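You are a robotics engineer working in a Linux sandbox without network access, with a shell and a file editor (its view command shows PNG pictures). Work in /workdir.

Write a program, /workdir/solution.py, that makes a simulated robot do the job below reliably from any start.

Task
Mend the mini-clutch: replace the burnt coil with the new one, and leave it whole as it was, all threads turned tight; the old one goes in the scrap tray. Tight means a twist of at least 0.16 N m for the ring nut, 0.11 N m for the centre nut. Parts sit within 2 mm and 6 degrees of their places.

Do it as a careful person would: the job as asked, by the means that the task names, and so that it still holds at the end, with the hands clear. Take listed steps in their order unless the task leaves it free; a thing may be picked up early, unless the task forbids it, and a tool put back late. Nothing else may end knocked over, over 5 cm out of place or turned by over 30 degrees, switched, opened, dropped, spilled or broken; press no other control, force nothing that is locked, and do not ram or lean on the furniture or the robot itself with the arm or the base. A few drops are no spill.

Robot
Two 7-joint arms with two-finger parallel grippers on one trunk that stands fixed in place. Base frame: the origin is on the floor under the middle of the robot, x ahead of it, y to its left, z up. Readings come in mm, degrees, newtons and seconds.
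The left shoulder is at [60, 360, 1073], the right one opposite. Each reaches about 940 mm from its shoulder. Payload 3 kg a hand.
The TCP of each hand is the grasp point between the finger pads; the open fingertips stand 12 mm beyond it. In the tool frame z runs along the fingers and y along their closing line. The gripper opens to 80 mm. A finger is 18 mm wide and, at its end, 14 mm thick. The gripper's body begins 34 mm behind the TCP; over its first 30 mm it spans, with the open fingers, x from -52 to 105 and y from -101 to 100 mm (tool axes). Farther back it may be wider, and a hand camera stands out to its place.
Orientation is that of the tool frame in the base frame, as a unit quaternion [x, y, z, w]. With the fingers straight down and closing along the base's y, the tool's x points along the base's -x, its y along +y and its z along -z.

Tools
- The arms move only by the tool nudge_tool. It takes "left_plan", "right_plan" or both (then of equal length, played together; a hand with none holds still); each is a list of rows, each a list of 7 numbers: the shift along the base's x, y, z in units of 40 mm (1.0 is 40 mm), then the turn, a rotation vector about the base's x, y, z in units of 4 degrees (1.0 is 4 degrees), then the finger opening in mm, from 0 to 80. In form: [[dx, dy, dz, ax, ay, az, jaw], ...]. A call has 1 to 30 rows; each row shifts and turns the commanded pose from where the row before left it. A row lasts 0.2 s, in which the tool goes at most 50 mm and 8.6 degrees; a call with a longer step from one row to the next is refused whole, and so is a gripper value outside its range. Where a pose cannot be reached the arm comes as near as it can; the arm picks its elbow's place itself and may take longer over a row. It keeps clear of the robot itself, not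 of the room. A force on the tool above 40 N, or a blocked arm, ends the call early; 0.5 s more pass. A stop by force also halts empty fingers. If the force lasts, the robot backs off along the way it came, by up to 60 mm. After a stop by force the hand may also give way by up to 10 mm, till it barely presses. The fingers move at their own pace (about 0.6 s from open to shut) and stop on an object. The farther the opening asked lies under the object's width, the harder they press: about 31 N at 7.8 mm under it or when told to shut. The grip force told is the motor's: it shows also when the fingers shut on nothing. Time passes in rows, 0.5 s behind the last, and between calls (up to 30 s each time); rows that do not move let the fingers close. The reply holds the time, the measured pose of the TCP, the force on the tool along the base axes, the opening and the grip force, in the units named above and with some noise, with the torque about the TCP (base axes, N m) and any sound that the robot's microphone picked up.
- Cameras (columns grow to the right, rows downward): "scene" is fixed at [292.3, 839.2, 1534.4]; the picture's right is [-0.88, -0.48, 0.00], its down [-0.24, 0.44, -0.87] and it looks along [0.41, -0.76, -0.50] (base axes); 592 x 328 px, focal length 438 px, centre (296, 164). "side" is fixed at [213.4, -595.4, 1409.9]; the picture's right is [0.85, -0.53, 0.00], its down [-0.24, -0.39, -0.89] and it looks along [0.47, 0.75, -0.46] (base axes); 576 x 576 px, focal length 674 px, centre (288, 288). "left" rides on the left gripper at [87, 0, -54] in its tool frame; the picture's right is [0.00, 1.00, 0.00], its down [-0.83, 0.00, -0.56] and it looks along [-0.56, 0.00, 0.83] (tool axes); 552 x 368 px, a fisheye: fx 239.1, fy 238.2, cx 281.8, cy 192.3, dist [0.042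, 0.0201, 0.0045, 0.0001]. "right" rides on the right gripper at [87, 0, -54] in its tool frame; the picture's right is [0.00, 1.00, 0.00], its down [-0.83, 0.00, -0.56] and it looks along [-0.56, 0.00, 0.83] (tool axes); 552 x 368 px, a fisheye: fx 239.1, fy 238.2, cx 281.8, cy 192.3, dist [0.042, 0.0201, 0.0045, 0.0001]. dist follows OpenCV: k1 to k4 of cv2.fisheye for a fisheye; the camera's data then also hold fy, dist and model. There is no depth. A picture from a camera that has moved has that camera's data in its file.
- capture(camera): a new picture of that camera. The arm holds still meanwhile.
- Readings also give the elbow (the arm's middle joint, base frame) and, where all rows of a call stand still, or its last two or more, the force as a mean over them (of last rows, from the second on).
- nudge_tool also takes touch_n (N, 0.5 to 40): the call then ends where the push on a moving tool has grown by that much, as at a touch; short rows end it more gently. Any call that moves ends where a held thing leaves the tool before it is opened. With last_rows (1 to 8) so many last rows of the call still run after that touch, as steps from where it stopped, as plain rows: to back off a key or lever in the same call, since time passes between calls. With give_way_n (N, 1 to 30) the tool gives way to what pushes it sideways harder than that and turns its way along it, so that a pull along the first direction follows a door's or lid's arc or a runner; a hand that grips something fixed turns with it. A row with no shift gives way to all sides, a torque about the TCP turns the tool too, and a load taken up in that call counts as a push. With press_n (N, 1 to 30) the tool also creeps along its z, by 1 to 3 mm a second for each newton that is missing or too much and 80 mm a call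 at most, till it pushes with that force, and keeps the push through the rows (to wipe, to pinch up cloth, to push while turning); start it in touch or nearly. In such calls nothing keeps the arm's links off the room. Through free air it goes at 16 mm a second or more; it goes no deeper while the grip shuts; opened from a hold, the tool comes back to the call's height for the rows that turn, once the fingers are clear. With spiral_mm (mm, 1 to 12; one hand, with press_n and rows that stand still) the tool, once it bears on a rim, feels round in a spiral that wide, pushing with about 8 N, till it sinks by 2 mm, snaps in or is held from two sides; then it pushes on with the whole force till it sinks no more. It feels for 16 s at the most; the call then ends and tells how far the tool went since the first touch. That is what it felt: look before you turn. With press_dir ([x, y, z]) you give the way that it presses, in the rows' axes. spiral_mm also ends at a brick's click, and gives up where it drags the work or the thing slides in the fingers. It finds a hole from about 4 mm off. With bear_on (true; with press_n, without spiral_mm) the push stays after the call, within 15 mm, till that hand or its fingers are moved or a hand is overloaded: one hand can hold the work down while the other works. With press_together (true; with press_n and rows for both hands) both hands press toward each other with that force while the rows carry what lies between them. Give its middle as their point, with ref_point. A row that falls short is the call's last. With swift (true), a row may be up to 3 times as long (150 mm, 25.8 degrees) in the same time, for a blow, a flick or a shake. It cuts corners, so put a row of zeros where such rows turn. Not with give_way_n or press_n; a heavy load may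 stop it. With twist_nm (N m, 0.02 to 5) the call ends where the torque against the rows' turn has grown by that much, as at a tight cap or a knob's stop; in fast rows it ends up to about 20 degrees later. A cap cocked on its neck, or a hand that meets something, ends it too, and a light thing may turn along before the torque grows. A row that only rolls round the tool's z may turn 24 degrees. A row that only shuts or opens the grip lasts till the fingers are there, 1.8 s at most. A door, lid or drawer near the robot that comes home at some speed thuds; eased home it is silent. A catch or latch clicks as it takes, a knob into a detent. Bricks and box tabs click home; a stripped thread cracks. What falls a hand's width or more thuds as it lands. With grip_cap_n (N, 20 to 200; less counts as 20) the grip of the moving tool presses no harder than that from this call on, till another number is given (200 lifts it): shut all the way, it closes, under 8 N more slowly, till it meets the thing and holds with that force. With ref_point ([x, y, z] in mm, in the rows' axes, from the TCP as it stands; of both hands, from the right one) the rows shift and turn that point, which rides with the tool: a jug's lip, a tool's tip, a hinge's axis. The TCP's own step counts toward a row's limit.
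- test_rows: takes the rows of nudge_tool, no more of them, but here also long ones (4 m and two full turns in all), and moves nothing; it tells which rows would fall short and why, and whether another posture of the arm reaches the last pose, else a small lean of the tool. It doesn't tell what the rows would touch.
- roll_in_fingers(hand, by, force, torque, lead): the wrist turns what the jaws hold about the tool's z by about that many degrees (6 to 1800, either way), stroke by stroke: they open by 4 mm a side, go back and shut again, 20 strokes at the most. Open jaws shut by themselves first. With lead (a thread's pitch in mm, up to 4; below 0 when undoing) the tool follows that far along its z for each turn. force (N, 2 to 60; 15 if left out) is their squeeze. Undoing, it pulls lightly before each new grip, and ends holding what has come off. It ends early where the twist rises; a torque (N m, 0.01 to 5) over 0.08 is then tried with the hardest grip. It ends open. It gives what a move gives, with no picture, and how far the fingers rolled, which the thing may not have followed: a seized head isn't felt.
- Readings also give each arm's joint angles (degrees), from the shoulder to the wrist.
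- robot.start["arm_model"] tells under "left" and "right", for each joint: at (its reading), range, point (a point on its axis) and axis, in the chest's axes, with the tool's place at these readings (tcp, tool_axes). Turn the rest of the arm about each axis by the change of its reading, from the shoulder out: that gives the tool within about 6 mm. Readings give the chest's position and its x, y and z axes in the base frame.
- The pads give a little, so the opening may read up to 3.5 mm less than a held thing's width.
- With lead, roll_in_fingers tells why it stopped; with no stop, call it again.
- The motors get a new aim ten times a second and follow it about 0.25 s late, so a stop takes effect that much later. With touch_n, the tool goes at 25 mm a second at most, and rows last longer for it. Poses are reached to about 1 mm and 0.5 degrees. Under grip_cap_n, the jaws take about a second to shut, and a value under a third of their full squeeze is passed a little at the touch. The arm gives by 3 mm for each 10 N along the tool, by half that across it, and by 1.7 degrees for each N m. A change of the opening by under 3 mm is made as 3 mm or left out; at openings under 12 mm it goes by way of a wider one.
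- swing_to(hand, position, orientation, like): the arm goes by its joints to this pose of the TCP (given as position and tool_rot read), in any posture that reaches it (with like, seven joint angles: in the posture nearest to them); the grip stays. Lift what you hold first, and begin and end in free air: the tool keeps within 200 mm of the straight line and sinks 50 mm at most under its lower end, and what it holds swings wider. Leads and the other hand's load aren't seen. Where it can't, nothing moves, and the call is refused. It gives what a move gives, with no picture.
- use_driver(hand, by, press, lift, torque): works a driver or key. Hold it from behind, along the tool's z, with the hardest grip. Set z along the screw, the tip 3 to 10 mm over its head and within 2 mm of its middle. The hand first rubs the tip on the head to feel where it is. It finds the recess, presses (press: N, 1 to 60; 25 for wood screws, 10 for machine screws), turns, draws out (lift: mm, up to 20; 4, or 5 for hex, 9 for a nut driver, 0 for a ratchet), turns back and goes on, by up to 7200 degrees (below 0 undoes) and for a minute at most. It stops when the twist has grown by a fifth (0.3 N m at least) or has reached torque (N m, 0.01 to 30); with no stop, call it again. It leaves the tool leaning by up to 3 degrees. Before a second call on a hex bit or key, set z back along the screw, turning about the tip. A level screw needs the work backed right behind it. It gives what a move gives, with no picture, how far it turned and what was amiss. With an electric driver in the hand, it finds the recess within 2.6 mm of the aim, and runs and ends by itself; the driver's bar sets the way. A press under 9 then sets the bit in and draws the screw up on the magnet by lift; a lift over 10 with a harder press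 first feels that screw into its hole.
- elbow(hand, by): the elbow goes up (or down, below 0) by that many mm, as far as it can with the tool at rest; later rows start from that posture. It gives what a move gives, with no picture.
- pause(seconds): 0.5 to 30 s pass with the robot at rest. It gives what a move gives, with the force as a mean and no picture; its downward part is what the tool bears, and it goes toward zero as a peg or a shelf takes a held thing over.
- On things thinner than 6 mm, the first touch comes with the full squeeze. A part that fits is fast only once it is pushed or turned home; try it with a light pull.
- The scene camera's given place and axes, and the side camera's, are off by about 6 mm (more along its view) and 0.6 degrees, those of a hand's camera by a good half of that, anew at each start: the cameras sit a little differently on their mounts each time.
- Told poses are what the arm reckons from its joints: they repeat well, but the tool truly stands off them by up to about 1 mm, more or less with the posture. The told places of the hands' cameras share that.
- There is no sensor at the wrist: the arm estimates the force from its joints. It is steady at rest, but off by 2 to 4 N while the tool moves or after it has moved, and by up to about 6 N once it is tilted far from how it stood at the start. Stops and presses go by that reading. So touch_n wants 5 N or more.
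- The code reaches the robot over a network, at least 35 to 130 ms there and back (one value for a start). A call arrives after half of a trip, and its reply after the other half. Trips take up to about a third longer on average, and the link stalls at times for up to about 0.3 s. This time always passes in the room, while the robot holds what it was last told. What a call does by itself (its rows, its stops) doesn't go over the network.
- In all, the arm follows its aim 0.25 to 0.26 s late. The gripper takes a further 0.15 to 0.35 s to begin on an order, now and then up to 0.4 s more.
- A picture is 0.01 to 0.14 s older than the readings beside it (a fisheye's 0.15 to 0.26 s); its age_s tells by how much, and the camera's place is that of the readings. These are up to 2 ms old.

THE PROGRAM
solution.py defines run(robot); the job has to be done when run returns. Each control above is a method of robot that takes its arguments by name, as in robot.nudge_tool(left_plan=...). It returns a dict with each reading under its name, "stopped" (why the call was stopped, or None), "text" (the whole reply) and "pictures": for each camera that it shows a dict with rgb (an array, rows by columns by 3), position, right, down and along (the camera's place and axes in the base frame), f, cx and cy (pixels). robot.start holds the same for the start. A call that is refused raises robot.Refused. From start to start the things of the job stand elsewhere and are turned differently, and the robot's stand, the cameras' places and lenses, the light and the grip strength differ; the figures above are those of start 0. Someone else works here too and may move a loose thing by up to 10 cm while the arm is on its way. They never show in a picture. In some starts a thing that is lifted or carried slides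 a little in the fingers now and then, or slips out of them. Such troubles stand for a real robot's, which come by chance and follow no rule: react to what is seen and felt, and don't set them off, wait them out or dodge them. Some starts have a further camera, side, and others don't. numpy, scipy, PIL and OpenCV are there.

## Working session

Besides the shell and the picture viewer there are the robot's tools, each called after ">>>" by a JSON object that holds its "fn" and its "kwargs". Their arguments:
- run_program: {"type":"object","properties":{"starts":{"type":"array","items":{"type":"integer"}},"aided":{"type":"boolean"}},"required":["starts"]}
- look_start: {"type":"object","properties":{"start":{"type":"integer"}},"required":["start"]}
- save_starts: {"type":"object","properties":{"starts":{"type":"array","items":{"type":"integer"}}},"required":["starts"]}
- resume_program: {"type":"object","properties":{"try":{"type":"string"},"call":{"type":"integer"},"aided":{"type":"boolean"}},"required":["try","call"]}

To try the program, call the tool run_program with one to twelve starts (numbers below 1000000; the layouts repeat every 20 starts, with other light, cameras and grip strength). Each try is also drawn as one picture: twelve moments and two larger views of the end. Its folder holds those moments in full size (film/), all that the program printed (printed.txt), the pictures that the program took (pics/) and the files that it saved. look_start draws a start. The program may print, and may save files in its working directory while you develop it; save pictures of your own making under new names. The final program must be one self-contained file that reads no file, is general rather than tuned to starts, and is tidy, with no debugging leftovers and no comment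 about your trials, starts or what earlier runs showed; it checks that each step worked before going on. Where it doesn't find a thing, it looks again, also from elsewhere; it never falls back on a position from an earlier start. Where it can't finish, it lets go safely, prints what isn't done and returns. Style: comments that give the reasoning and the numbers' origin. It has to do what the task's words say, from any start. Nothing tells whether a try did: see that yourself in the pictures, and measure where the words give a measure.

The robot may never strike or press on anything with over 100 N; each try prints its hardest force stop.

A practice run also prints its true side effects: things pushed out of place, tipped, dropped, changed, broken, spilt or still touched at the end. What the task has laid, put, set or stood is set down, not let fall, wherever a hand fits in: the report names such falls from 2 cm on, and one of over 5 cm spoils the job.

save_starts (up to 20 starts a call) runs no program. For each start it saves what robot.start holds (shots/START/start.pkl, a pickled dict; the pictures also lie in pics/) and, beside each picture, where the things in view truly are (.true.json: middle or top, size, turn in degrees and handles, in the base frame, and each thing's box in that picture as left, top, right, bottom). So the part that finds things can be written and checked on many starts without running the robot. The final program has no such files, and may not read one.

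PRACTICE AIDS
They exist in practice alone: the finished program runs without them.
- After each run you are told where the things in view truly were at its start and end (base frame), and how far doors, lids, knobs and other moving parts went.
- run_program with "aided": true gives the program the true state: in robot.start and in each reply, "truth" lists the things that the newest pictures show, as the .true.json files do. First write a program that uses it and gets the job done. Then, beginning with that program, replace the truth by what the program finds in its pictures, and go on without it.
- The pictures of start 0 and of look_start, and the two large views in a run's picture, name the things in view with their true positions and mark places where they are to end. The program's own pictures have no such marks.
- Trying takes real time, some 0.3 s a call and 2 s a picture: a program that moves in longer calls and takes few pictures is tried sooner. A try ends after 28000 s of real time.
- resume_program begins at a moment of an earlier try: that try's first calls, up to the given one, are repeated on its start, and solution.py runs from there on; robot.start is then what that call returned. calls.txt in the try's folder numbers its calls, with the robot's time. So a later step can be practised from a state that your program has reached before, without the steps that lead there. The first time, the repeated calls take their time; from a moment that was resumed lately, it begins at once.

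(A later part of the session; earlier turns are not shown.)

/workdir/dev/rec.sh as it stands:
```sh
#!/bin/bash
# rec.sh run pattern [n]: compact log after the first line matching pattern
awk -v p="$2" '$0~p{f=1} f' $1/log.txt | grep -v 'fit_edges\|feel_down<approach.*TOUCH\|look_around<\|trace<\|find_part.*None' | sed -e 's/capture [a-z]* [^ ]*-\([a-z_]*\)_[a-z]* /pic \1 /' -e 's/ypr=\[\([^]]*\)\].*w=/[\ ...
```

```bash
cd /workdir; grep -n '^##\|>> CARRY' runs/047_start50/log.txt | tail -32 | cut -c1-120; echo; awk '/CARRY ring nut/{c++} c==2' runs/047_start50/log.txt | grep -v fit_edges | head -40 | cut -c1-330
```

```text
92:## the left arm was stopped on its way; trying again
126:## the dust cap had tumbled; trying again
161:## the dust cap had tumbled; trying again
196:## the dust cap had tumbled; trying again
232:## the dust cap had tumbled; trying again
287:   >> CARRY centre nut
340:   >> CARRY clutch plate
348:## the clutch plate slipped out of the fingers; trying again
389:## the clutch plate slipped out of the fingers; trying again
425:## the clutch plate slipped out of the fingers; trying again
475:   >> CARRY gap shim
508:   >> CARRY ring nut
562:   >> CARRY pulley
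604:   >> CARRY burnt coil
627:   >> CARRY new coil
669:   >> CARRY pulley
701:   >> CARRY ring nut
724:## the left arm falls short of its aim; trying again
727:## the left arm falls short of its aim; trying again
730:## the left arm falls short of its aim; trying again
733:## the left arm falls short of its aim; trying again
736:## the left arm falls short of its aim; trying again
739:## the left arm falls short of its aim; trying again
742:## the left arm falls short of its aim; trying again
745:## the left arm falls short of its aim; trying again
748:## the left arm falls short of its aim; trying again
751:## the left arm falls short of its aim; trying again
754:## the left arm falls short of its aim; trying again
757:## the left arm falls short of its aim; trying again
758:## Stopped: twelve tries with the ring nut have failed.
759:   >> CARRY ring nut
778:## Not done: fit the ring nut; fit the gap shim; fit the clutch plate; fit the centre nut; fit the dust cap; clear t

   >> CARRY ring nut
524 t=993.1 approach<pick_from_table ringnut l n=12 d=[-85.  162.5  67.3] jaw=55  p=[635.2, 251.8, 1102.5] ypr=[74.9  0.1  0.2] F=[-1.5, -1.3, -0.1] T=-0.02 w=54.6 g=0.0  
525 t=999.6 feel_down<approach ringnut l n=30 d=[  -0.     0.2 -147.9] jaw=55 {'touch_n': 8} p=[636.1, 252.0, 954.8] ypr=[74.8  0.1  0.2] F=[-0.4, -0.4, 0.9] T=0.04 w=54.6 g=0.0  
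526 t=1002.5 feel_down<approach ringnut l n=12 d=[ -0.    0.1 -59.1] jaw=55 {'touch_n': 8} p=[635.5, 252.4, 896.7] ypr=[74.9  0.   0.2] F=[-0.3, 0.4, 0.8] T=0.08 w=54.6 g=0.0  
   >> approach ring nut yaw 75
527 t=1003.5 look_closely<pick_from_table ringnut l n=2 d=[-0.3 -0.4 -4.7] jaw=55  p=[635.2, 251.5, 891.7] ypr=[74.8  0.1  0.2] F=[-0.4, -0.2, 0.6] T=0.0 w=54.6 g=0.0  
528 capture left _carry2-pick_from_table-look_closely_ringnut []
   >> find_part ring nut [634.78 253.84]
529 t=1004.5 look_closely<pick_from_table ringnut l n=2 d=[-0.1  0.2  0. ] jaw=55  p=[635.3, 251.7, 891.7] ypr=[74.9  0.1  0.2] F=[-0.5, -0.2, 0.7] T=0.01 w=54.6 g=0.1  
530 capture left _carry2-pick_from_table-look_closely_ringnut []
   >> find_part ring nut [634.66 253.71]
531 t=1005.9 settle<grasp ringnut l n=4 d=[ -0.1  -0.1 -22. ] jaw=55  p=[634.9, 251.1, 869.4] ypr=[74.9  0.1  0.2] F=[-1.3, 0.2, 2.7] T=-0.06 w=54.6 g=0.1  
532 t=1006.9 settle<grasp ringnut l n=2 d=[ 0.   1.  -0.9] jaw=55  p=[635.3, 252.2, 869.3] ypr=[74.9  0.1  0.2] F=[-1.5, -0.4, 2.8] T=-0.12 w=54.6 g=0.0  
533 t=1007.9 settle<grasp ringnut l n=2 d=[-0.4 -0.1 -2.3] jaw=55  p=[634.3, 252.4, 866.5] ypr=[74.9  0.1  0.2] F=[-1.6, 0.2, 1.6] T=-0.1 w=54.6 g=0.0  
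534 t=1008.8 settle<grasp ringnut l n=2 d=[ 0.6 -0.3  1. ] jaw=55  p=[635.2, 252.1, 867.6] ypr=[74.9  0.1  0.2] F=[-1.9, 0.3, 0.2] T=-0.01 w=54.6 g=0.0  
535 t=1010.3 feel_down<grasp ringnut l n=5 d=[ -0.3  -0.  -12.1] jaw=55 {'touch_n': 7} p=[634.4, 252.4, 855.2] ypr=[74.9  0.1  0.2] F=[0.3, 0.2, 1.1] T=0.0 w=54.6 g=0.0  
536 t=1012.0 shut<clasp ringnut l n=2 d=[ 0.5 -0.3  0.3] jaw=0 {'grip_cap_n': 200} p=[635.7, 251.7, 856.4] ypr=[74.9  0.   0.2] F=[-1.1, 1.3, 3.3] T=0.01 w=40.7 g=32.9  
   >> grasp ring nut ahead 0.17 w 40.7
537 t=1013.3 pick_from_table<_carry2 ringnut l n=4 d=[ 0.  0. 50.] jaw=0  p=[635.1, 251.8, 906.1] ypr=[74.9  0.1  0.2] F=[0.4, -0.7, -2.2] T=0.03 w=40.7 g=33.5  
538 t=1016.5 arrive<fit ringnut l n=12 d=[  85.4 -162.4  165. ] jaw=0  p=[707.2, 114.2, 1071.0] ypr=[83.4  0.4  0.1] F=[-0.5, 0.1, 0.1] T=-0.02 w=40.7 g=32.9  ['left hand out of reach, approached as far as the arm can: row 12 (row 12: joint 1, 7 at its end (1 is at the shoulder); short by 28.0 mm and 2.0 degrees)']
539 t=1017.5 arrive<fit ringnut l n=2 d=[ 13.2 -24.6  -0.5] jaw=0  p=[708.4, 113.1, 1070.7] ypr=[83.4  0.3 -0. ] F=[-0.9, 0.6, -0.7] T=0.1 w=40.7 g=33.3  ['left hand out of reach, approached as far as the arm can: row 2 (row 2: joint 1, 7 at its end (1 is at the shoulder); short by 27.0 mm and 2.0 degrees)']
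## the left arm falls short of its aim; trying again
540 t=1018.3 arrive<fit ringnut l n=1 d=[ 12.  -23.5   0. ] jaw=0  p=[708.6, 112.3, 1070.9] ypr=[83.3  0.8  0.1] F=[0.4, 0.3, 0.6] T=0.05 w=40.7 g=32.9  ['left hand out of reach, approached as far as the arm can: row 1 (row 1: joint 1, 7 at its end (1 is at the shoulder); short by 25.0 mm and 2.0 degrees)']
541 t=1019.2 arrive<fit ringnut l n=2 d=[ 11.8 -22.7  -0.2] jaw=0  p=[709.1, 111.1, 1071.5] ypr=[83.3  1.  -0.4] F=[-0.1, 0.2, -0.6] T=0.0 w=40.7 g=33.1  ['left hand out of reach, approached as far as the arm can: row 2 (row 2: joint 1, 7 at its end (1 is at the shoulder); short by 24.0 mm and 2.0 degrees)']
## the left arm falls short of its aim; trying again
542 t=1020.2 arrive<fit ringnut l n=2 d=[ 11.3 -21.5   0. ] jaw=0  p=[709.2, 110.9, 1071.0] ypr=[82.8  0.8  0.1] F=[-0.5, 0.8, -0.3] T=0.02 w=40.7 g=32.7  ['left hand out of reach, approached as far as the arm can: row 2 (row 2: joint 1, 7 at its end (1 is at the shoulder); short by 24.0 mm and 2.0 degrees)']
543 t=1021.1 arrive<fit ringnut l n=2 d=[ 11.2 -21.3   0.5] jaw=0  p=[710.3, 110.7, 1071.0] ypr=[82.8  0.8  0.1] F=[-1.0, 0.2, -0.1] T=-0.03 w=40.7 g=32.5  ['left hand out of reach, approached as far as the arm can: row 2 (row 2: joint 1, 7 at its end (1 is at the shoulder); short by 23.0 mm and 2.0 degrees)']
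## the left arm falls short of its aim; trying again
544 t=1022.2 arrive<fit ringnut l n=2 d=[ 10.1 -21.1   0. ] jaw=0  p=[710.7, 109.3, 1071.3] ypr=[82.8  1.4 -0.3] F=[-1.0, 0.8, -0.1] T=-0.01 w=40.7 g=33.0  ['left hand out of reach, approached as far as the arm can: row 2 (row 2: joint 1, 7 at its end (1 is at the shoulder); short by 23.0 mm and 2.0 degrees)']
545 t=1023.2 arrive<fit ringnut l n=2 d=[  9.7 -19.7  -0.3] jaw=0  p=[710.8, 109.5, 1070.9] ypr=[82.8  1.2  0.3] F=[-1.3, 0.5, 0.3] T=-0.02 w=40.7 g=33.0  ['left hand out of reach, approached as far as the arm can: row 2 (row 2: joint 1, 7 at its end (1 is at the shoulder); short by 22.0 mm and 2.0 degrees)']
## the left arm falls short of its aim; trying again
546 t=1024.2 arrive<fit ringnut l n=2 d=[  9.6 -19.9   0. ] jaw=0  p=[711.7, 107.9, 1071.7] ypr=[82.8  1.4 -0.2] F=[-0.7, 1.0, -0.7] T=0.09 w=40.7 g=33.1  ['left hand out of reach, approached as far as the arm can: row 2 (row 2: joint 1, 7 at its end (1 is at the shoulder); short by 21.0 mm and 2.0 degrees)']
547 t=1025.1 arrive<fit ringnut l n=2 d=[  8.7 -18.3  -0.8] jaw=0  p=[711.7, 108.0, 1071.6] ypr=[82.8  1.4 -0.2] F=[-0.8, 1.0, -0.6] T=0.09 w=40.7 g=33.3  ['left hand out of reach, approached as far as the arm can: row 2 (row 2: joint 1, 7 at its end (1 is at the shoulder); short by 20.0 mm and 2.0 degrees)']
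## the left arm falls short of its aim; trying again
548 t=1026.3 arrive<fit ringnut l n=3 d=[  8.7 -18.4  -1.1] jaw=0  p=[712.4, 107.3, 1070.2] ypr=[82.8  1.9 -0.1] F=[-0.4, 1.2, -0.9] T=-0.04 w=40.7 g=33.2  ['left hand out of reach, approached as far as the arm can: row 3 (row 3: joint 1, 7 at its end (1 is at the shoulder); short by 20.0 mm and 2.0 degrees)']
549 t=1027.2 arrive<fit ringnut l n=2 d=[  8.  -17.7   0.3] jaw=0  p=[712.6, 107.3, 1070.3] ypr=[82.8  1.9 -0.1] F=[-0.4, 1.1, -0.9] T=-0.06 w=40.7 g=33.0  ['left hand out of reach, approached as far as the arm can: row 2 (row 2: joint 1, 7 at its end (1 is at the shoulder); short by 19.0 mm and 2.0 degrees)']
## the left arm falls short of its aim; trying again
550 t=1028.2 arrive<fit ringnut l n=2 d=[  7.8 -17.7   0. ] jaw=0  p=[712.2, 106.3, 1070.1] ypr=[82.8  1.9 -0.1] F=[-0.5, 1.3, -0.7] T=0.01 w=40.7 g=32.6  ['left hand out of reach, approached as far as the arm can: row 2 (row 2: joint 1, 7 at its end (1 is at the shoulder); short by 18.0 mm and 2.0 degrees)']
551 t=1029.2 arrive<fit ringnut l n=2 d=[  8.2 -16.7   0.2] jaw=0  p=[713.2, 105.1, 1070.8] ypr=[82.8  2.4  0.1] F=[-0.5, 1.2, -1.0] T=-0.05 w=40.7 g=32.7  ['left hand out of reach, approached as far as the arm can: row 2 (row 2: joint 1, 7 at its end (1 is at the shoulder); short by 18.0 mm and 2.0 degrees)']
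## the left arm falls short of its aim; trying again
```

```bash
cd /workdir; dev/rec.sh runs/047_start55 'CARRY new coil' 130
```

```text
 >> CARRY new coil
318 approach<pick_from_table newcoil r jaw=80 p=[789.4, -193.8, 1102.4] [-174.7 32.1 0.1] w=79.9 
319 feel_down<approach newcoil r jaw=80 {'touch_n': 8} p=[789.1, -193.0, 956.1] [-174.7 32.1 0.1] w=79.9 
320 feel_down<approach newcoil r jaw=80 {'touch_n': 8} p=[789.2, -193.2, 901.8] [-174.7 32.1 0.1] w=79.9 
 >> approach new coil yaw 185
321 look_closely<pick_from_table newcoil r jaw=80 p=[788.8, -194.3, 906.9] [-174.7 32.1 0.1] w=79.9 
322 pic look_closely []
 >> find_part new coil [ 796.85 -192.75]
 >> plug_heading 157.19999999999996
323 look_closely<pick_from_table newcoil r jaw=80 p=[790.3, -193.5, 907.1] [-174.7 32.1 0.1] w=79.9 
324 pic look_closely []
 >> find_part new coil [ 796.95 -192.75]
 >> plug_heading 156.99999999999997
325 settle<grasp newcoil r jaw=80 p=[790.3, -193.5, 884.8] [-174.7 32.1 0.1] w=79.9 
326 settle<grasp newcoil r jaw=80 p=[791.0, -193.2, 883.6] [-174.7 32.1 0.1] w=79.9 
327 settle<grasp newcoil r jaw=80 p=[790.5, -193.2, 882.1] [-174.7 32.1 0.1] w=79.9 
328 feel_down<grasp newcoil r jaw=80 {'touch_n': 7} p=[790.0, -193.3, 860.6] [-174.7 32.1 0.1] w=79.9 
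329 shut<clasp newcoil r jaw=0 {'grip_cap_n': 200} p=[790.6, -193.4, 862.2] [-174.6 32.1 0.1] w=72.7 
 >> grasp new coil ahead -6.38 w 72.7
330 pick_from_table<newcoil r jaw=0 p=[790.4, -193.3, 911.5] [-174.6 32. 0.1] w=72.7 
331 arrive<fit newcoil r jaw=0 p=[714.0, 36.9, 1076.4] [-151.9 32.3 0.1] w=72.5 
332 settle<lower newcoil r jaw=0 p=[713.3, 36.7, 1072.5] [-151.9 32.3 -0.1] w=72.5 
333 settle<lower newcoil r jaw=0 p=[713.9, 36.8, 1071.0] [-152. 32.3 0. ] w=72.5 
334 settle<lower newcoil r jaw=0 p=[713.1, 37.6, 1068.8] [-152. 32.3 0. ] w=72.5 
335 settle<lower newcoil r jaw=0 p=[714.3, 36.9, 1069.0] [-152. 32.3 0. ] w=72.5 
336 settle<lower newcoil r jaw=0 p=[713.3, 37.1, 1069.0] [-152. 32.3 0. ] w=72.5 
337 feel_down<lower newcoil r jaw=0 {'touch_n': 9} p=[714.2, 37.4, 999.6] [-152. 31.8 -0.1] w=72.4 TOUCH 
338 feel_down<lower newcoil r jaw=0 {'touch_n': 9} p=[714.2, 37.4, 999.4] [-152. 31.9 -0. ] w=72.4 TOUCH 
339 lower<fit newcoil r jaw=0 p=[713.5, 37.3, 1003.0] [-151.9 31.9 0.1] w=72.4 
340 settle<lower newcoil r jaw=0 p=[713.5, 37.2, 1003.4] [-151.1 32. 0.1] w=72.4 
341 settle<lower newcoil r jaw=0 p=[713.5, 37.2, 1003.4] [-151.1 32. 0.1] w=72.4 
342 feel_down<lower newcoil r jaw=0 {'touch_n': 9} p=[713.7, 37.2, 999.6] [-151.1 32. -0.1] w=72.4 TOUCH 
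343 feel_down<lower newcoil r jaw=0 {'touch_n': 9} p=[713.7, 37.1, 999.5] [-151.1 32. -0.4] w=72.4 TOUCH 
344 lower<fit newcoil r jaw=0 p=[713.7, 37.1, 999.6] [-150.9 31.9 -0.2] w=72.4 
345 settle<lower newcoil r jaw=0 p=[713.2, 37.0, 1003.2] [-153.1 32. 0.3] w=72.4 
346 settle<lower newcoil r jaw=0 p=[713.2, 37.1, 1003.2] [-153.1 32. 0.4] w=72.4 
347 feel_down<lower newcoil r jaw=0 {'touch_n': 9} p=[713.8, 37.6, 999.1] [-153.1 32. 0.4] w=72.4 TOUCH 
348 feel_down<lower newcoil r jaw=0 {'touch_n': 9} p=[713.8, 37.6, 999.1] [-153.2 32.1 0.2] w=72.4 TOUCH 
349 lower<fit newcoil r jaw=0 p=[713.6, 37.1, 1002.9] [-153.5 32. -0.3] w=72.4 
350 settle<lower newcoil r jaw=0 p=[713.4, 36.6, 1003.1] [-149.3 32.1 0. ] w=72.4 
351 settle<lower newcoil r jaw=0 p=[713.5, 36.6, 1003.1] [-149.3 32. -0.1] w=72.2 
352 feel_down<lower newcoil r jaw=0 {'touch_n': 9} p=[713.9, 36.8, 999.6] [-149.4 32.1 -0.3] w=72.4 TOUCH 
353 feel_down<lower newcoil r jaw=0 {'touch_n': 9} p=[713.9, 36.8, 999.6] [-149.4 32.2 -0.3] w=72.4 TOUCH 
354 lower<fit newcoil r jaw=0 p=[713.9, 36.8, 999.7] [-149.4 31.6 -0.2] w=72.2 
355 settle<lower newcoil r jaw=0 p=[713.0, 37.0, 1004.1] [-155.3 31.7 0.4] w=72.2 
356 settle<lower newcoil r jaw=0 p=[713.0, 37.4, 1003.8] [-155.3 31.7 0.4] w=72.2 
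357 settle<lower newcoil r jaw=0 p=[713.2, 37.6, 1001.5] [-155.2 31.8 0.4] w=72.2 
358 feel_down<lower newcoil r jaw=0 {'touch_n': 9} p=[713.6, 37.6, 998.0] [-155.7 31.9 0.2] w=72.4 TOUCH 
359 feel_down<lower newcoil r jaw=0 {'touch_n': 9} p=[713.6, 37.6, 998.0] [-155.6 32. 0.2] w=72.4 TOUCH 
360 lower<fit newcoil r jaw=0 p=[713.6, 37.6, 998.2] [-155.3 32. 0.1] w=72.2 
361 settle<lower newcoil r jaw=0 p=[713.1, 36.1, 1003.0] [-147.2 31.6 0.2] w=72.7 
362 settle<lower newcoil r jaw=0 p=[713.2, 36.1, 1003.3] [-147.1 31.6 0.3] w=72.7 
363 settle<lower newcoil r jaw=0 p=[713.6, 36.3, 1000.9] [-146.9 31.7 0.3] w=72.7 
364 settle<lower newcoil r jaw=0 p=[713.6, 36.3, 1000.9] [-146.9 31.8 0.4] w=72.7 
365 settle<lower newcoil r jaw=0 p=[713.6, 36.3, 1000.9] [-146.9 31.8 0.4] w=72.7 
366 feel_down<lower newcoil r jaw=0 {'touch_n': 9} p=[714.0, 36.6, 1000.2] [-146.9 31.7 0.5] w=72.7 TOUCH 
367 feel_down<lower newcoil r jaw=0 {'touch_n': 9} p=[714.1, 36.6, 1000.0] [-146.8 31.7 0. ] w=72.7 TOUCH 
368 lower<fit newcoil r jaw=0 p=[714.1, 36.6, 1003.0] [-146.8 31.4 -0.1] w=72.7 
369 settle<lower newcoil r jaw=0 p=[713.7, 37.6, 1004.5] [-157. 31.9 -0.1] w=72.7 
370 settle<lower newcoil r jaw=0 p=[713.7, 37.6, 1004.5] [-157. 31.9 -0. ] w=72.7 
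371 settle<lower newcoil r jaw=0 p=[713.4, 37.8, 1001.8] [-157. 32. 0.1] w=72.7 
372 feel_down<lower newcoil r jaw=0 {'touch_n': 9} p=[713.6, 37.5, 1000.2] [-157. 32.1 -0.1] w=72.7 TOUCH 
373 feel_down<lower newcoil r jaw=0 {'touch_n': 9} p=[713.6, 37.5, 1000.1] [-157.1 32.1 -0.1] w=72.7 TOUCH 
374 lower<fit newcoil r jaw=0 p=[713.6, 37.7, 1003.1] [-157.1 31.7 0. ] w=72.7 
375 settle<lower newcoil r jaw=0 p=[714.1, 36.7, 1004.7] [-145.9 31.7 0. ] w=72.7 
376 settle<lower newcoil r jaw=0 p=[714.0, 36.5, 1004.1] [-145.9 31.9 -0. ] w=72.7 
377 feel_down<lower newcoil r jaw=0 {'touch_n': 9} p=[714.0, 36.5, 1000.5] [-145.9 32.2 0. ] w=72.7 TOUCH 
378 feel_down<lower newcoil r jaw=0 {'touch_n': 9} p=[714.0, 36.6, 1000.4] [-145.9 32.2 0. ] w=72.7 TOUCH 
379 lower<fit newcoil r jaw=0 p=[714.1, 36.5, 1004.0] [-146. 32.1 -0. ] w=72.7 
380 settle<lower newcoil r jaw=0 p=[713.5, 37.9, 1004.5] [-158.1 31.7 -0. ] w=72.7 
381 settle<lower newcoil r jaw=0 p=[713.5, 37.9, 1004.4] [-158.1 31.8 0. ] w=72.7 
382 settle<lower newcoil r jaw=0 p=[712.9, 37.6, 1002.5] [-158.1 31.8 0. ] w=72.7 
383 settle<lower newcoil r jaw=0 p=[712.9, 37.5, 1002.5] [-158.1 31.8 0. ] w=72.7 
384 settle<lower newcoil r jaw=0 p=[713.0, 37.6, 1002.4] [-158.1 31.7 -0. ] w=72.7 
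385 feel_down<lower newcoil r jaw=0 {'touch_n': 9} p=[713.6, 37.9, 1000.3] [-158.2 31.7 -0.2] w=72.7 TOUCH 
386 feel_down<lower newcoil r jaw=0 {'touch_n': 9} p=[713.6, 37.9, 1000.2] [-158.3 31.7 -0.3] w=72.7 TOUCH 
387 lower<fit newcoil r jaw=0 p=[713.6, 37.9, 1000.3] [-158.4 31.5 -0.1] w=72.7 
388 settle<lower newcoil r jaw=0 p=[713.4, 37.9, 1004.3] [-158.2 32. 0.3] w=72.7 
389 settle<lower newcoil r jaw=0 p=[713.4, 37.9, 1004.3] [-158.2 32. 0.3] w=72.7 
390 settle<lower newcoil r jaw=0 p=[713.5, 37.9, 1003.8] [-158.2 32. 0.4] w=72.7 
391 settle<lower newcoil r jaw=0 p=[713.6, 38.0, 1003.6] [-158.2 32. 0.4] w=72.7 
392 settle<lower newcoil r jaw=0 p=[713.6, 38.0, 1003.5] [-158.2 32.1 0.4] w=72.7 
393 feel_down<lower newcoil r jaw=0 {'touch_n': 9} p=[714.4, 38.0, 1000.1] [-158.3 32. 0.1] w=72.7 TOUCH 
394 feel_down<lower newcoil r jaw=0 {'touch_n': 9} p=[714.4, 38.0, 1000.1] [-158.2 32.1 0.1] w=72.7 TOUCH 
395 lower<fit newcoil r jaw=0 p=[714.2, 38.3, 1001.9] [-158.4 31.7 0.3] w=72.7 
396 settle<lower newcoil r jaw=0 p=[714.1, 38.1, 1002.9] [-158.2 32. 0.3] w=72.7 
397 settle<lower newcoil r jaw=0 p=[713.4, 37.8, 1003.8] [-158.2 32.1 0.1] w=72.7 
398 settle<lower newcoil r jaw=0 p=[713.4, 37.8, 1003.9] [-158.2 32.4 0.2] w=72.7 
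399 settle<lower newcoil r jaw=0 p=[713.3, 37.7, 1003.6] [-158.2 32.4 0.2] w=72.7 
400 settle<lower newcoil r jaw=0 p=[713.3, 37.7, 1003.5] [-158.2 32.5 0.1] w=72.7 
401 feel_down<lower newcoil r jaw=0 {'touch_n': 9} p=[711.1, 36.6, 998.6] [-158.3 32.4 -0.1] w=72.2 TOUCH 
402 feel_down<lower newcoil r jaw=0 {'touch_n': 9} p=[711.1, 36.6, 998.6] [-158.3 32.3 -0.2] w=72.2 TOUCH 
403 lower<fit newcoil r jaw=0 p=[711.2, 36.7, 1004.2] [-158.3 32.3 -0.1] w=72.2 
404 settle<lower newcoil r jaw=0 p=[711.2, 36.8, 1004.0] [-158.1 31.8 0.2] w=72.2 
405 settle<lower newcoil r jaw=0 p=[711.2, 36.8, 1004.1] [-158.1 31.7 0.4] w=72.2 
406 settle<lower newcoil r jaw=0 p=[711.5, 37.1, 1003.5] [-158.1 31.9 0.4] w=72.2 
407 settle<lower newcoil r jaw=0 p=[713.7, 38.1, 1002.2] [-158.4 31.9 0.8] w=72.5 
408 settle<lower newcoil r jaw=0 p=[713.7, 38.1, 1002.1] [-158.5 32. 0.7] w=72.5 
409 feel_down<lower newcoil r jaw=0 {'touch_n': 9} p=[716.4, 38.8, 998.3] [-158.4 32.3 0.7] w=72.4 TOUCH 
410 feel_down<lower newcoil r jaw=0 {'touch_n': 9} p=[716.4, 38.6, 996.1] [-158.4 32. -0. ] w=72.4 TOUCH 
411 feel_down<lower newcoil r jaw=0 {'touch_n': 9} p=[716.3, 38.8, 996.2] [-158.6 32.2 -0.2] w=72.4 TOUCH 
 >> lower new coil above 5.3
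412 release<fit newcoil r jaw=80 p=[714.5, 39.0, 997.4] [-158. 31.8 -0.1] w=79.9 
413 arrive<top_of newcoil r jaw=54 p=[711.3, 38.1, 1024.0] [-157.8 31.7 -0.1] w=54.0 
414 feel_down<top_of newcoil r jaw=54 {'touch_n': 6} p=[711.4, 38.2, 1017.7] [-157.8 31.7 -0.1] w=54.0 
415 top_of<fit newcoil r jaw=54 {'touch_n': 6} p=[711.2, 38.2, 1016.5] [-157.8 31.7 -0.1] w=54.0 TOUCH 
416 press<top_of newcoil r jaw=54 {'press_n': 8} p=[713.5, 38.9, 1016.4] [-157.9 31.9 -0.3] w=53.8 
417 press<top_of newcoil r jaw=54 p=[713.6, 38.5, 1029.7] [-157.9 31.7 0. ] w=54.0 
 >> top_of new coil 7.03
## the new coil stands 7.0 mm off its seat; trying again
420 pic look_around []
422 pic look_around []
424 pic look_around []
426 pic look_around []
428 pic look_around []
430 pic look_around []
 >> search new coil None
431 arrive<pick_from_shaft newcoil r jaw=80 p=[714.1, 36.5, 1103.6] [-150.4 32.1 0.3] w=79.9 
432 arrive<top_of newcoil r jaw=54 p=[714.0, 36.5, 1102.6] [-150.4 32.1 0.3] w=54.0 
433 feel_down<top_of newcoil r jaw=54 {'touch_n': 6} p=[714.2, 36.2, 1018.4] [-150.4 32.1 0.3] w=54.0 
434 top_of<pick_from_shaft newcoil r jaw=54 {'touch_n': 6} p=[714.1, 36.1, 1016.9] [-150.4 32.1 0.2] w=54.0 TOUCH 
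435 press<top_of newcoil r jaw=54 {'press_n': 8} p=[715.1, 37.4, 1016.6] [-150.3 32.1 -0. ] w=53.8 
436 press<top_of newcoil r jaw=54 p=[715.9, 37.8, 1030.8] [-150.5 32.1 -0.1] w=54.0 
 >> top_of new coil 7.23
437 settle<grasp newcoil r jaw=80 p=[713.1, 36.4, 1022.4] [-150.5 32.1 -0.1] w=79.9 
438 settle<grasp newcoil r jaw=80 p=[713.5, 37.5, 1020.6] [-150.5 32.1 -0.1] w=79.9 
439 settle<grasp newcoil r jaw=80 p=[714.3, 36.6, 1019.7] [-150.5 32.1 -0.1] w=79.9 
440 settle<grasp newcoil r jaw=80 p=[712.8, 37.0, 1018.6] [-150.5 32.1 -0.1] w=79.9 
441 settle<grasp newcoil r jaw=80 p=[713.8, 36.9, 1019.7] [-150.3 32.1 -0. ] w=79.9 
442 feel_down<grasp newcoil r jaw=80 {'touch_n': 7} p=[713.8, 36.6, 998.0] [-150.5 32.1 -0.1] w=79.9 
```

```bash
cd /workdir; dev/rec.sh runs/047_start55 '^442 ' 60; ls runs/047_start55 | tr '\n' ' ' | cut -c1-3000
```

```text
442 feel_down<grasp newcoil r jaw=80 {'touch_n': 7} p=[713.8, 36.6, 998.0] [-150.5 32.1 -0.1] w=79.9 
443 shut<clasp newcoil r jaw=0 {'grip_cap_n': 200} p=[713.9, 36.2, 998.1] [-150.2 32.1 -0. ] w=72.9 
 >> grasp new coil ahead -6.49 w 72.9
444 pick_from_shaft<newcoil r jaw=0 p=[712.8, 37.2, 1072.9] [-150.2 32. -0. ] w=72.5 
445 arrive<fit newcoil r jaw=0 p=[713.2, 37.3, 1076.0] [-150.2 32.1 -0. ] w=72.5 
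446 settle<lower newcoil r jaw=0 p=[713.4, 37.2, 1072.5] [-150.2 32. -0. ] w=72.5 
447 settle<lower newcoil r jaw=0 p=[713.2, 36.5, 1070.4] [-150.2 32. -0. ] w=72.5 
448 settle<lower newcoil r jaw=0 p=[713.9, 36.5, 1069.0] [-150.2 32.1 -0. ] w=72.5 
449 settle<lower newcoil r jaw=0 p=[713.6, 37.4, 1068.6] [-150.2 32. -0. ] w=72.5 
450 settle<lower newcoil r jaw=0 p=[713.6, 37.4, 1068.6] [-150.2 32. -0. ] w=72.5 
451 feel_down<lower newcoil r jaw=0 {'touch_n': 9} p=[713.5, 36.7, 1000.1] [-150.2 32. 0.1] w=72.5 TOUCH 
452 feel_down<lower newcoil r jaw=0 {'touch_n': 9} p=[713.5, 36.7, 1000.0] [-150.2 32. -0. ] w=72.5 TOUCH 
453 lower<fit newcoil r jaw=0 p=[713.6, 36.6, 1004.0] [-150.2 31.9 0.1] w=72.5 
454 settle<lower newcoil r jaw=0 p=[713.9, 36.3, 1005.1] [-148.7 31.9 -0.4] w=72.5 
455 settle<lower newcoil r jaw=0 p=[713.6, 36.5, 1003.6] [-148.8 32. -0.1] w=72.5 
456 feel_down<lower newcoil r jaw=0 {'touch_n': 9} p=[713.9, 36.5, 999.7] [-148.6 32.1 -0.2] w=72.5 TOUCH 
457 feel_down<lower newcoil r jaw=0 {'touch_n': 9} p=[714.0, 36.5, 999.7] [-148.8 32. -0.2] w=72.5 TOUCH 
458 lower<fit newcoil r jaw=0 p=[714.0, 36.5, 999.8] [-148.8 31.7 -0.1] w=72.5 
459 settle<lower newcoil r jaw=0 p=[713.6, 36.9, 1004.0] [-151.2 32. 0.6] w=72.5 
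460 settle<lower newcoil r jaw=0 p=[713.6, 36.9, 1004.0] [-151.1 32.1 0.6] w=72.5 
461 feel_down<lower newcoil r jaw=0 {'touch_n': 9} p=[713.8, 36.8, 1000.0] [-151.3 32.1 0.4] w=72.5 TOUCH 
462 feel_down<lower newcoil r jaw=0 {'touch_n': 9} p=[713.8, 36.6, 999.7] [-151.8 32.2 -0.1] w=72.5 TOUCH 
463 lower<fit newcoil r jaw=0 p=[713.2, 36.8, 1003.5] [-151.7 31.7 0.2] w=72.5 
464 settle<lower newcoil r jaw=0 p=[713.4, 36.3, 1003.6] [-147.1 31.4 0.3] w=72.5 
465 settle<lower newcoil r jaw=0 p=[713.4, 36.3, 1003.6] [-147.1 31.4 0.3] w=72.5 
466 settle<lower newcoil r jaw=0 p=[713.8, 36.4, 1002.3] [-146.9 31.4 0.4] w=72.5 
467 feel_down<lower newcoil r jaw=0 {'touch_n': 9} p=[713.8, 36.5, 1000.1] [-147.1 31.6 0.1] w=72.5 TOUCH 
468 feel_down<lower newcoil r jaw=0 {'touch_n': 9} p=[713.8, 36.5, 1000.1] [-147.1 31.7 0.2] w=72.5 TOUCH 
469 lower<fit newcoil r jaw=0 p=[714.0, 36.2, 1003.1] [-147.1 31.5 -0.1] w=72.5 
470 settle<lower newcoil r jaw=0 p=[713.5, 36.9, 1003.6] [-153.2 32.3 -0.1] w=72.5 
471 settle<lower newcoil r jaw=0 p=[713.6, 36.9, 1003.7] [-153.3 31.9 -0.1] w=72.5 
472 settle<lower newcoil r jaw=0 p=[713.5, 36.9, 1003.5] [-153.4 32.1 -0.1] w=72.5 
473 settle<lower newcoil r jaw=0 p=[713.4, 37.1, 1002.5] [-153.3 32. -0.2] w=72.5 
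474 feel_down<lower newcoil r jaw=0 {'touch_n': 9} p=[713.6, 37.2, 999.2] [-153.9 32.4 -0.4] w=72.5 TOUCH 
475 feel_down<lower newcoil r jaw=0 {'touch_n': 9} p=[713.7, 37.0, 998.3] [-154. 32.2 -0.3] w=72.5 TOUCH 
476 feel_down<lower newcoil r jaw=0 {'touch_n': 9} p=[713.7, 37.0, 998.3] [-153.4 32.4 0.3] w=72.5 TOUCH 
477 lower<fit newcoil r jaw=0 p=[713.6, 37.0, 1002.7] [-152.9 31.8 0.3] w=72.5 
478 settle<lower newcoil r jaw=0 p=[714.0, 36.1, 1002.9] [-145.2 31.6 -0.1] w=72.5 
479 settle<lower newcoil r jaw=0 p=[714.0, 36.2, 1002.4] [-145.1 31.6 -0. ] w=72.5 
480 settle<lower newcoil r jaw=0 p=[713.7, 36.5, 1000.5] [-145.1 31.6 -0. ] w=72.5 
481 feel_down<lower newcoil r jaw=0 {'touch_n': 9} p=[713.7, 36.5, 1000.3] [-145.2 31.9 -0.1] w=72.5 TOUCH 
482 lower<fit newcoil r jaw=0 p=[714.0, 36.3, 1004.6] [-145.2 31.6 0.2] w=72.5 
483 settle<lower newcoil r jaw=0 p=[713.3, 37.4, 1004.8] [-154.8 31.8 0.2] w=72.5 
484 settle<lower newcoil r jaw=0 p=[713.0, 37.2, 1004.3] [-154.8 31.9 0.4] w=72.5 
485 settle<lower newcoil r jaw=0 p=[713.2, 37.2, 1002.4] [-154.8 31.8 0.2] w=72.5 
486 feel_down<lower newcoil r jaw=0 {'touch_n': 9} p=[712.8, 37.2, 993.1] [-154.7 32.1 0.3] w=72.5 TOUCH 
487 feel_down<lower newcoil r jaw=0 {'touch_n': 9} p=[713.1, 37.1, 993.2] [-154.9 31.5 -0. ] w=72.5 TOUCH 
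 >> lower new coil above 2.3
488 release<fit newcoil r jaw=80 p=[713.0, 38.0, 992.7] [-154.9 31.5 -0.1] w=79.9 
489 arrive<top_of newcoil r jaw=54 p=[713.3, 37.7, 1023.6] [-155. 32.1 -0.3] w=54.0 
490 feel_down<top_of newcoil r jaw=54 {'touch_n': 6} p=[712.8, 38.4, 1017.2] [-155. 32.1 -0.3] w=54.0 
491 top_of<fit newcoil r jaw=54 {'touch_n': 6} p=[712.8, 38.5, 1009.2] [-154.8 32. -0.1] w=54.0 TOUCH 
492 press<top_of newcoil r jaw=54 {'press_n': 8} p=[715.1, 39.2, 1009.1] [-154.9 32.1 0. ] w=54.2 
493 press<top_of newcoil r jaw=54 p=[715.3, 39.1, 1023.0] [-154.8 32. -0.2] w=54.0 
 >> top_of new coil -0.27
494 stand_aside r jaw=54 p=[558.8, -320.3, 1133.1] [-154.8 32. -0.2] w=54.0 
 >> CARRY pulley
495 approach<pick_from_table pulley l jaw=65 p=[733.9, 238.1, 1102.1] [15.1 0.6 0.2] w=64.6 
496 feel_down<approach pulley l jaw=65 {'touch_n': 8} p=[733.6, 237.9, 951.8] [14.9 0.6 0.2] w=64.6 
497 feel_down<approach pulley l jaw=65 {'touch_n': 8} p=[733.5, 237.3, 917.3] [14.9 0.6 0.2] w=64.6 
c000_start.pkl c002_calibrate_.pkl c004_calibrate_.pkl c006_calibrate_.pkl c008_calibrate_.pkl c010_calibrate_.pkl c012_calibrate_.pkl c014_calibrate_.pkl c016_calibrate_.pkl c018_calibrate_.pkl c020_calibrate_.pkl c022_calibrate_.pkl c024_calibrate_.pkl c026_calibrate_.pkl c028_calibrate_.pkl c031_measure_.pkl c033_measure_.pkl c050_find_peg-look_around_.pkl c062_take_off_dustcap.pkl c081_take_off-_carry2-park-look_closely_dustcap.pkl c083_take_off_centrenut.pkl c128_take_off-_carry2-park-look_closely_centrenut.pkl c130_take_off_clutchplate.pkl c148_take_off-_carry2-park-look_closely_clutchplate.pkl c174_take_off-_carry2-park-look_closely_gapshim.pkl c176_take_off_ringnut.pkl c221_take_off-_carry2-park-look_closely_ringnut.pkl c223_take_off_pulley.pkl c241_take_off-_carry2-park-look_closely_pulley.pkl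 c244_find_tray-look_around_.pkl c246_find_coil-search-look_around_newcoil.pkl c248_find_coil-search-look_around_newcoil.pkl c250_find_coil_.pkl c260__carry2-trace-search-look_around_burntcoil.pkl c262__carry2-trace-search-look_around_burntcoil.pkl c264__carry2-trace-search-look_around_burntcoil.pkl c266__carry2-trace-search-look_around_burntcoil.pkl c268__carry2-trace-search-look_around_burntcoil.pkl c270__carry2-trace-search-look_around_burntcoil.pkl c285__carry2-trace-search-look_around_burntcoil.pkl c287__carry2-trace-search-look_around_burntcoil.pkl c289__carry2-trace-search-look_around_burntcoil.pkl c291__carry2-trace-search-look_around_burntcoil.pkl c293__carry2-trace-search-look_around_burntcoil.pkl c295__carry2-trace-search-look_around_burntcoil.pkl c317__carry2-scrap-find_tray-look_around_burntcoil.pkl c322__carry2-pick_from_table-look_closely_newcoil.pkl c324__carry2-pick_from_table-look_closely_newcoil.pkl c420__carry2-trace-search-look_around_newcoil.pkl c422__carry2-trace-search-look_around_newcoil.pkl c424__carry2-trace-search-look_around_newcoil.pkl c426__carry2-trace-search-look_around_newcoil.pkl c428__carry2-trace-search-look_around_newcoil.pkl c430__carry2-trace-search-look_around_newcoil.pkl c499__carry2-pick_from_table-look_closely_pulley.pkl c501__carry2-pick_from_table-look_closely_pulley.pkl c525__carry2-pick_from_table-look_closely_ringnut.pkl c527__carry2-pick_from_table-look_closely_ringnut.pkl c536__carry2-trace-search-look_around_ringnut.pkl c538__carry2-trace-search-look_around_ringnut.pkl c543__carry2-pick_from_table-look_closely_ringnut.pkl c545__carry2-pick_from_table-look_closely_ringnut.pkl c606__carry2-pick_from_table-look_closely_gapshim.pkl c608__carry2-pick_from_table-look_closely_gapshim.pkl c635__carry2-pick_from_table-look_closely_clutchplate.pkl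 c637__carry2-pick_from_table-look_closely_clutchplate.pkl c661__carry2-pick_from_table-look_closely_centrenut.pkl c663__carry2-pick_from_table-look_closely_centrenut.pkl c675__carry2-trace-search-look_around_centrenut.pkl c677__carry2-trace-search-look_around_centrenut.pkl c683__carry2-trace-stand_up_centrenut.pkl c688__carry2-pick_from_table-look_closely_centrenut
```

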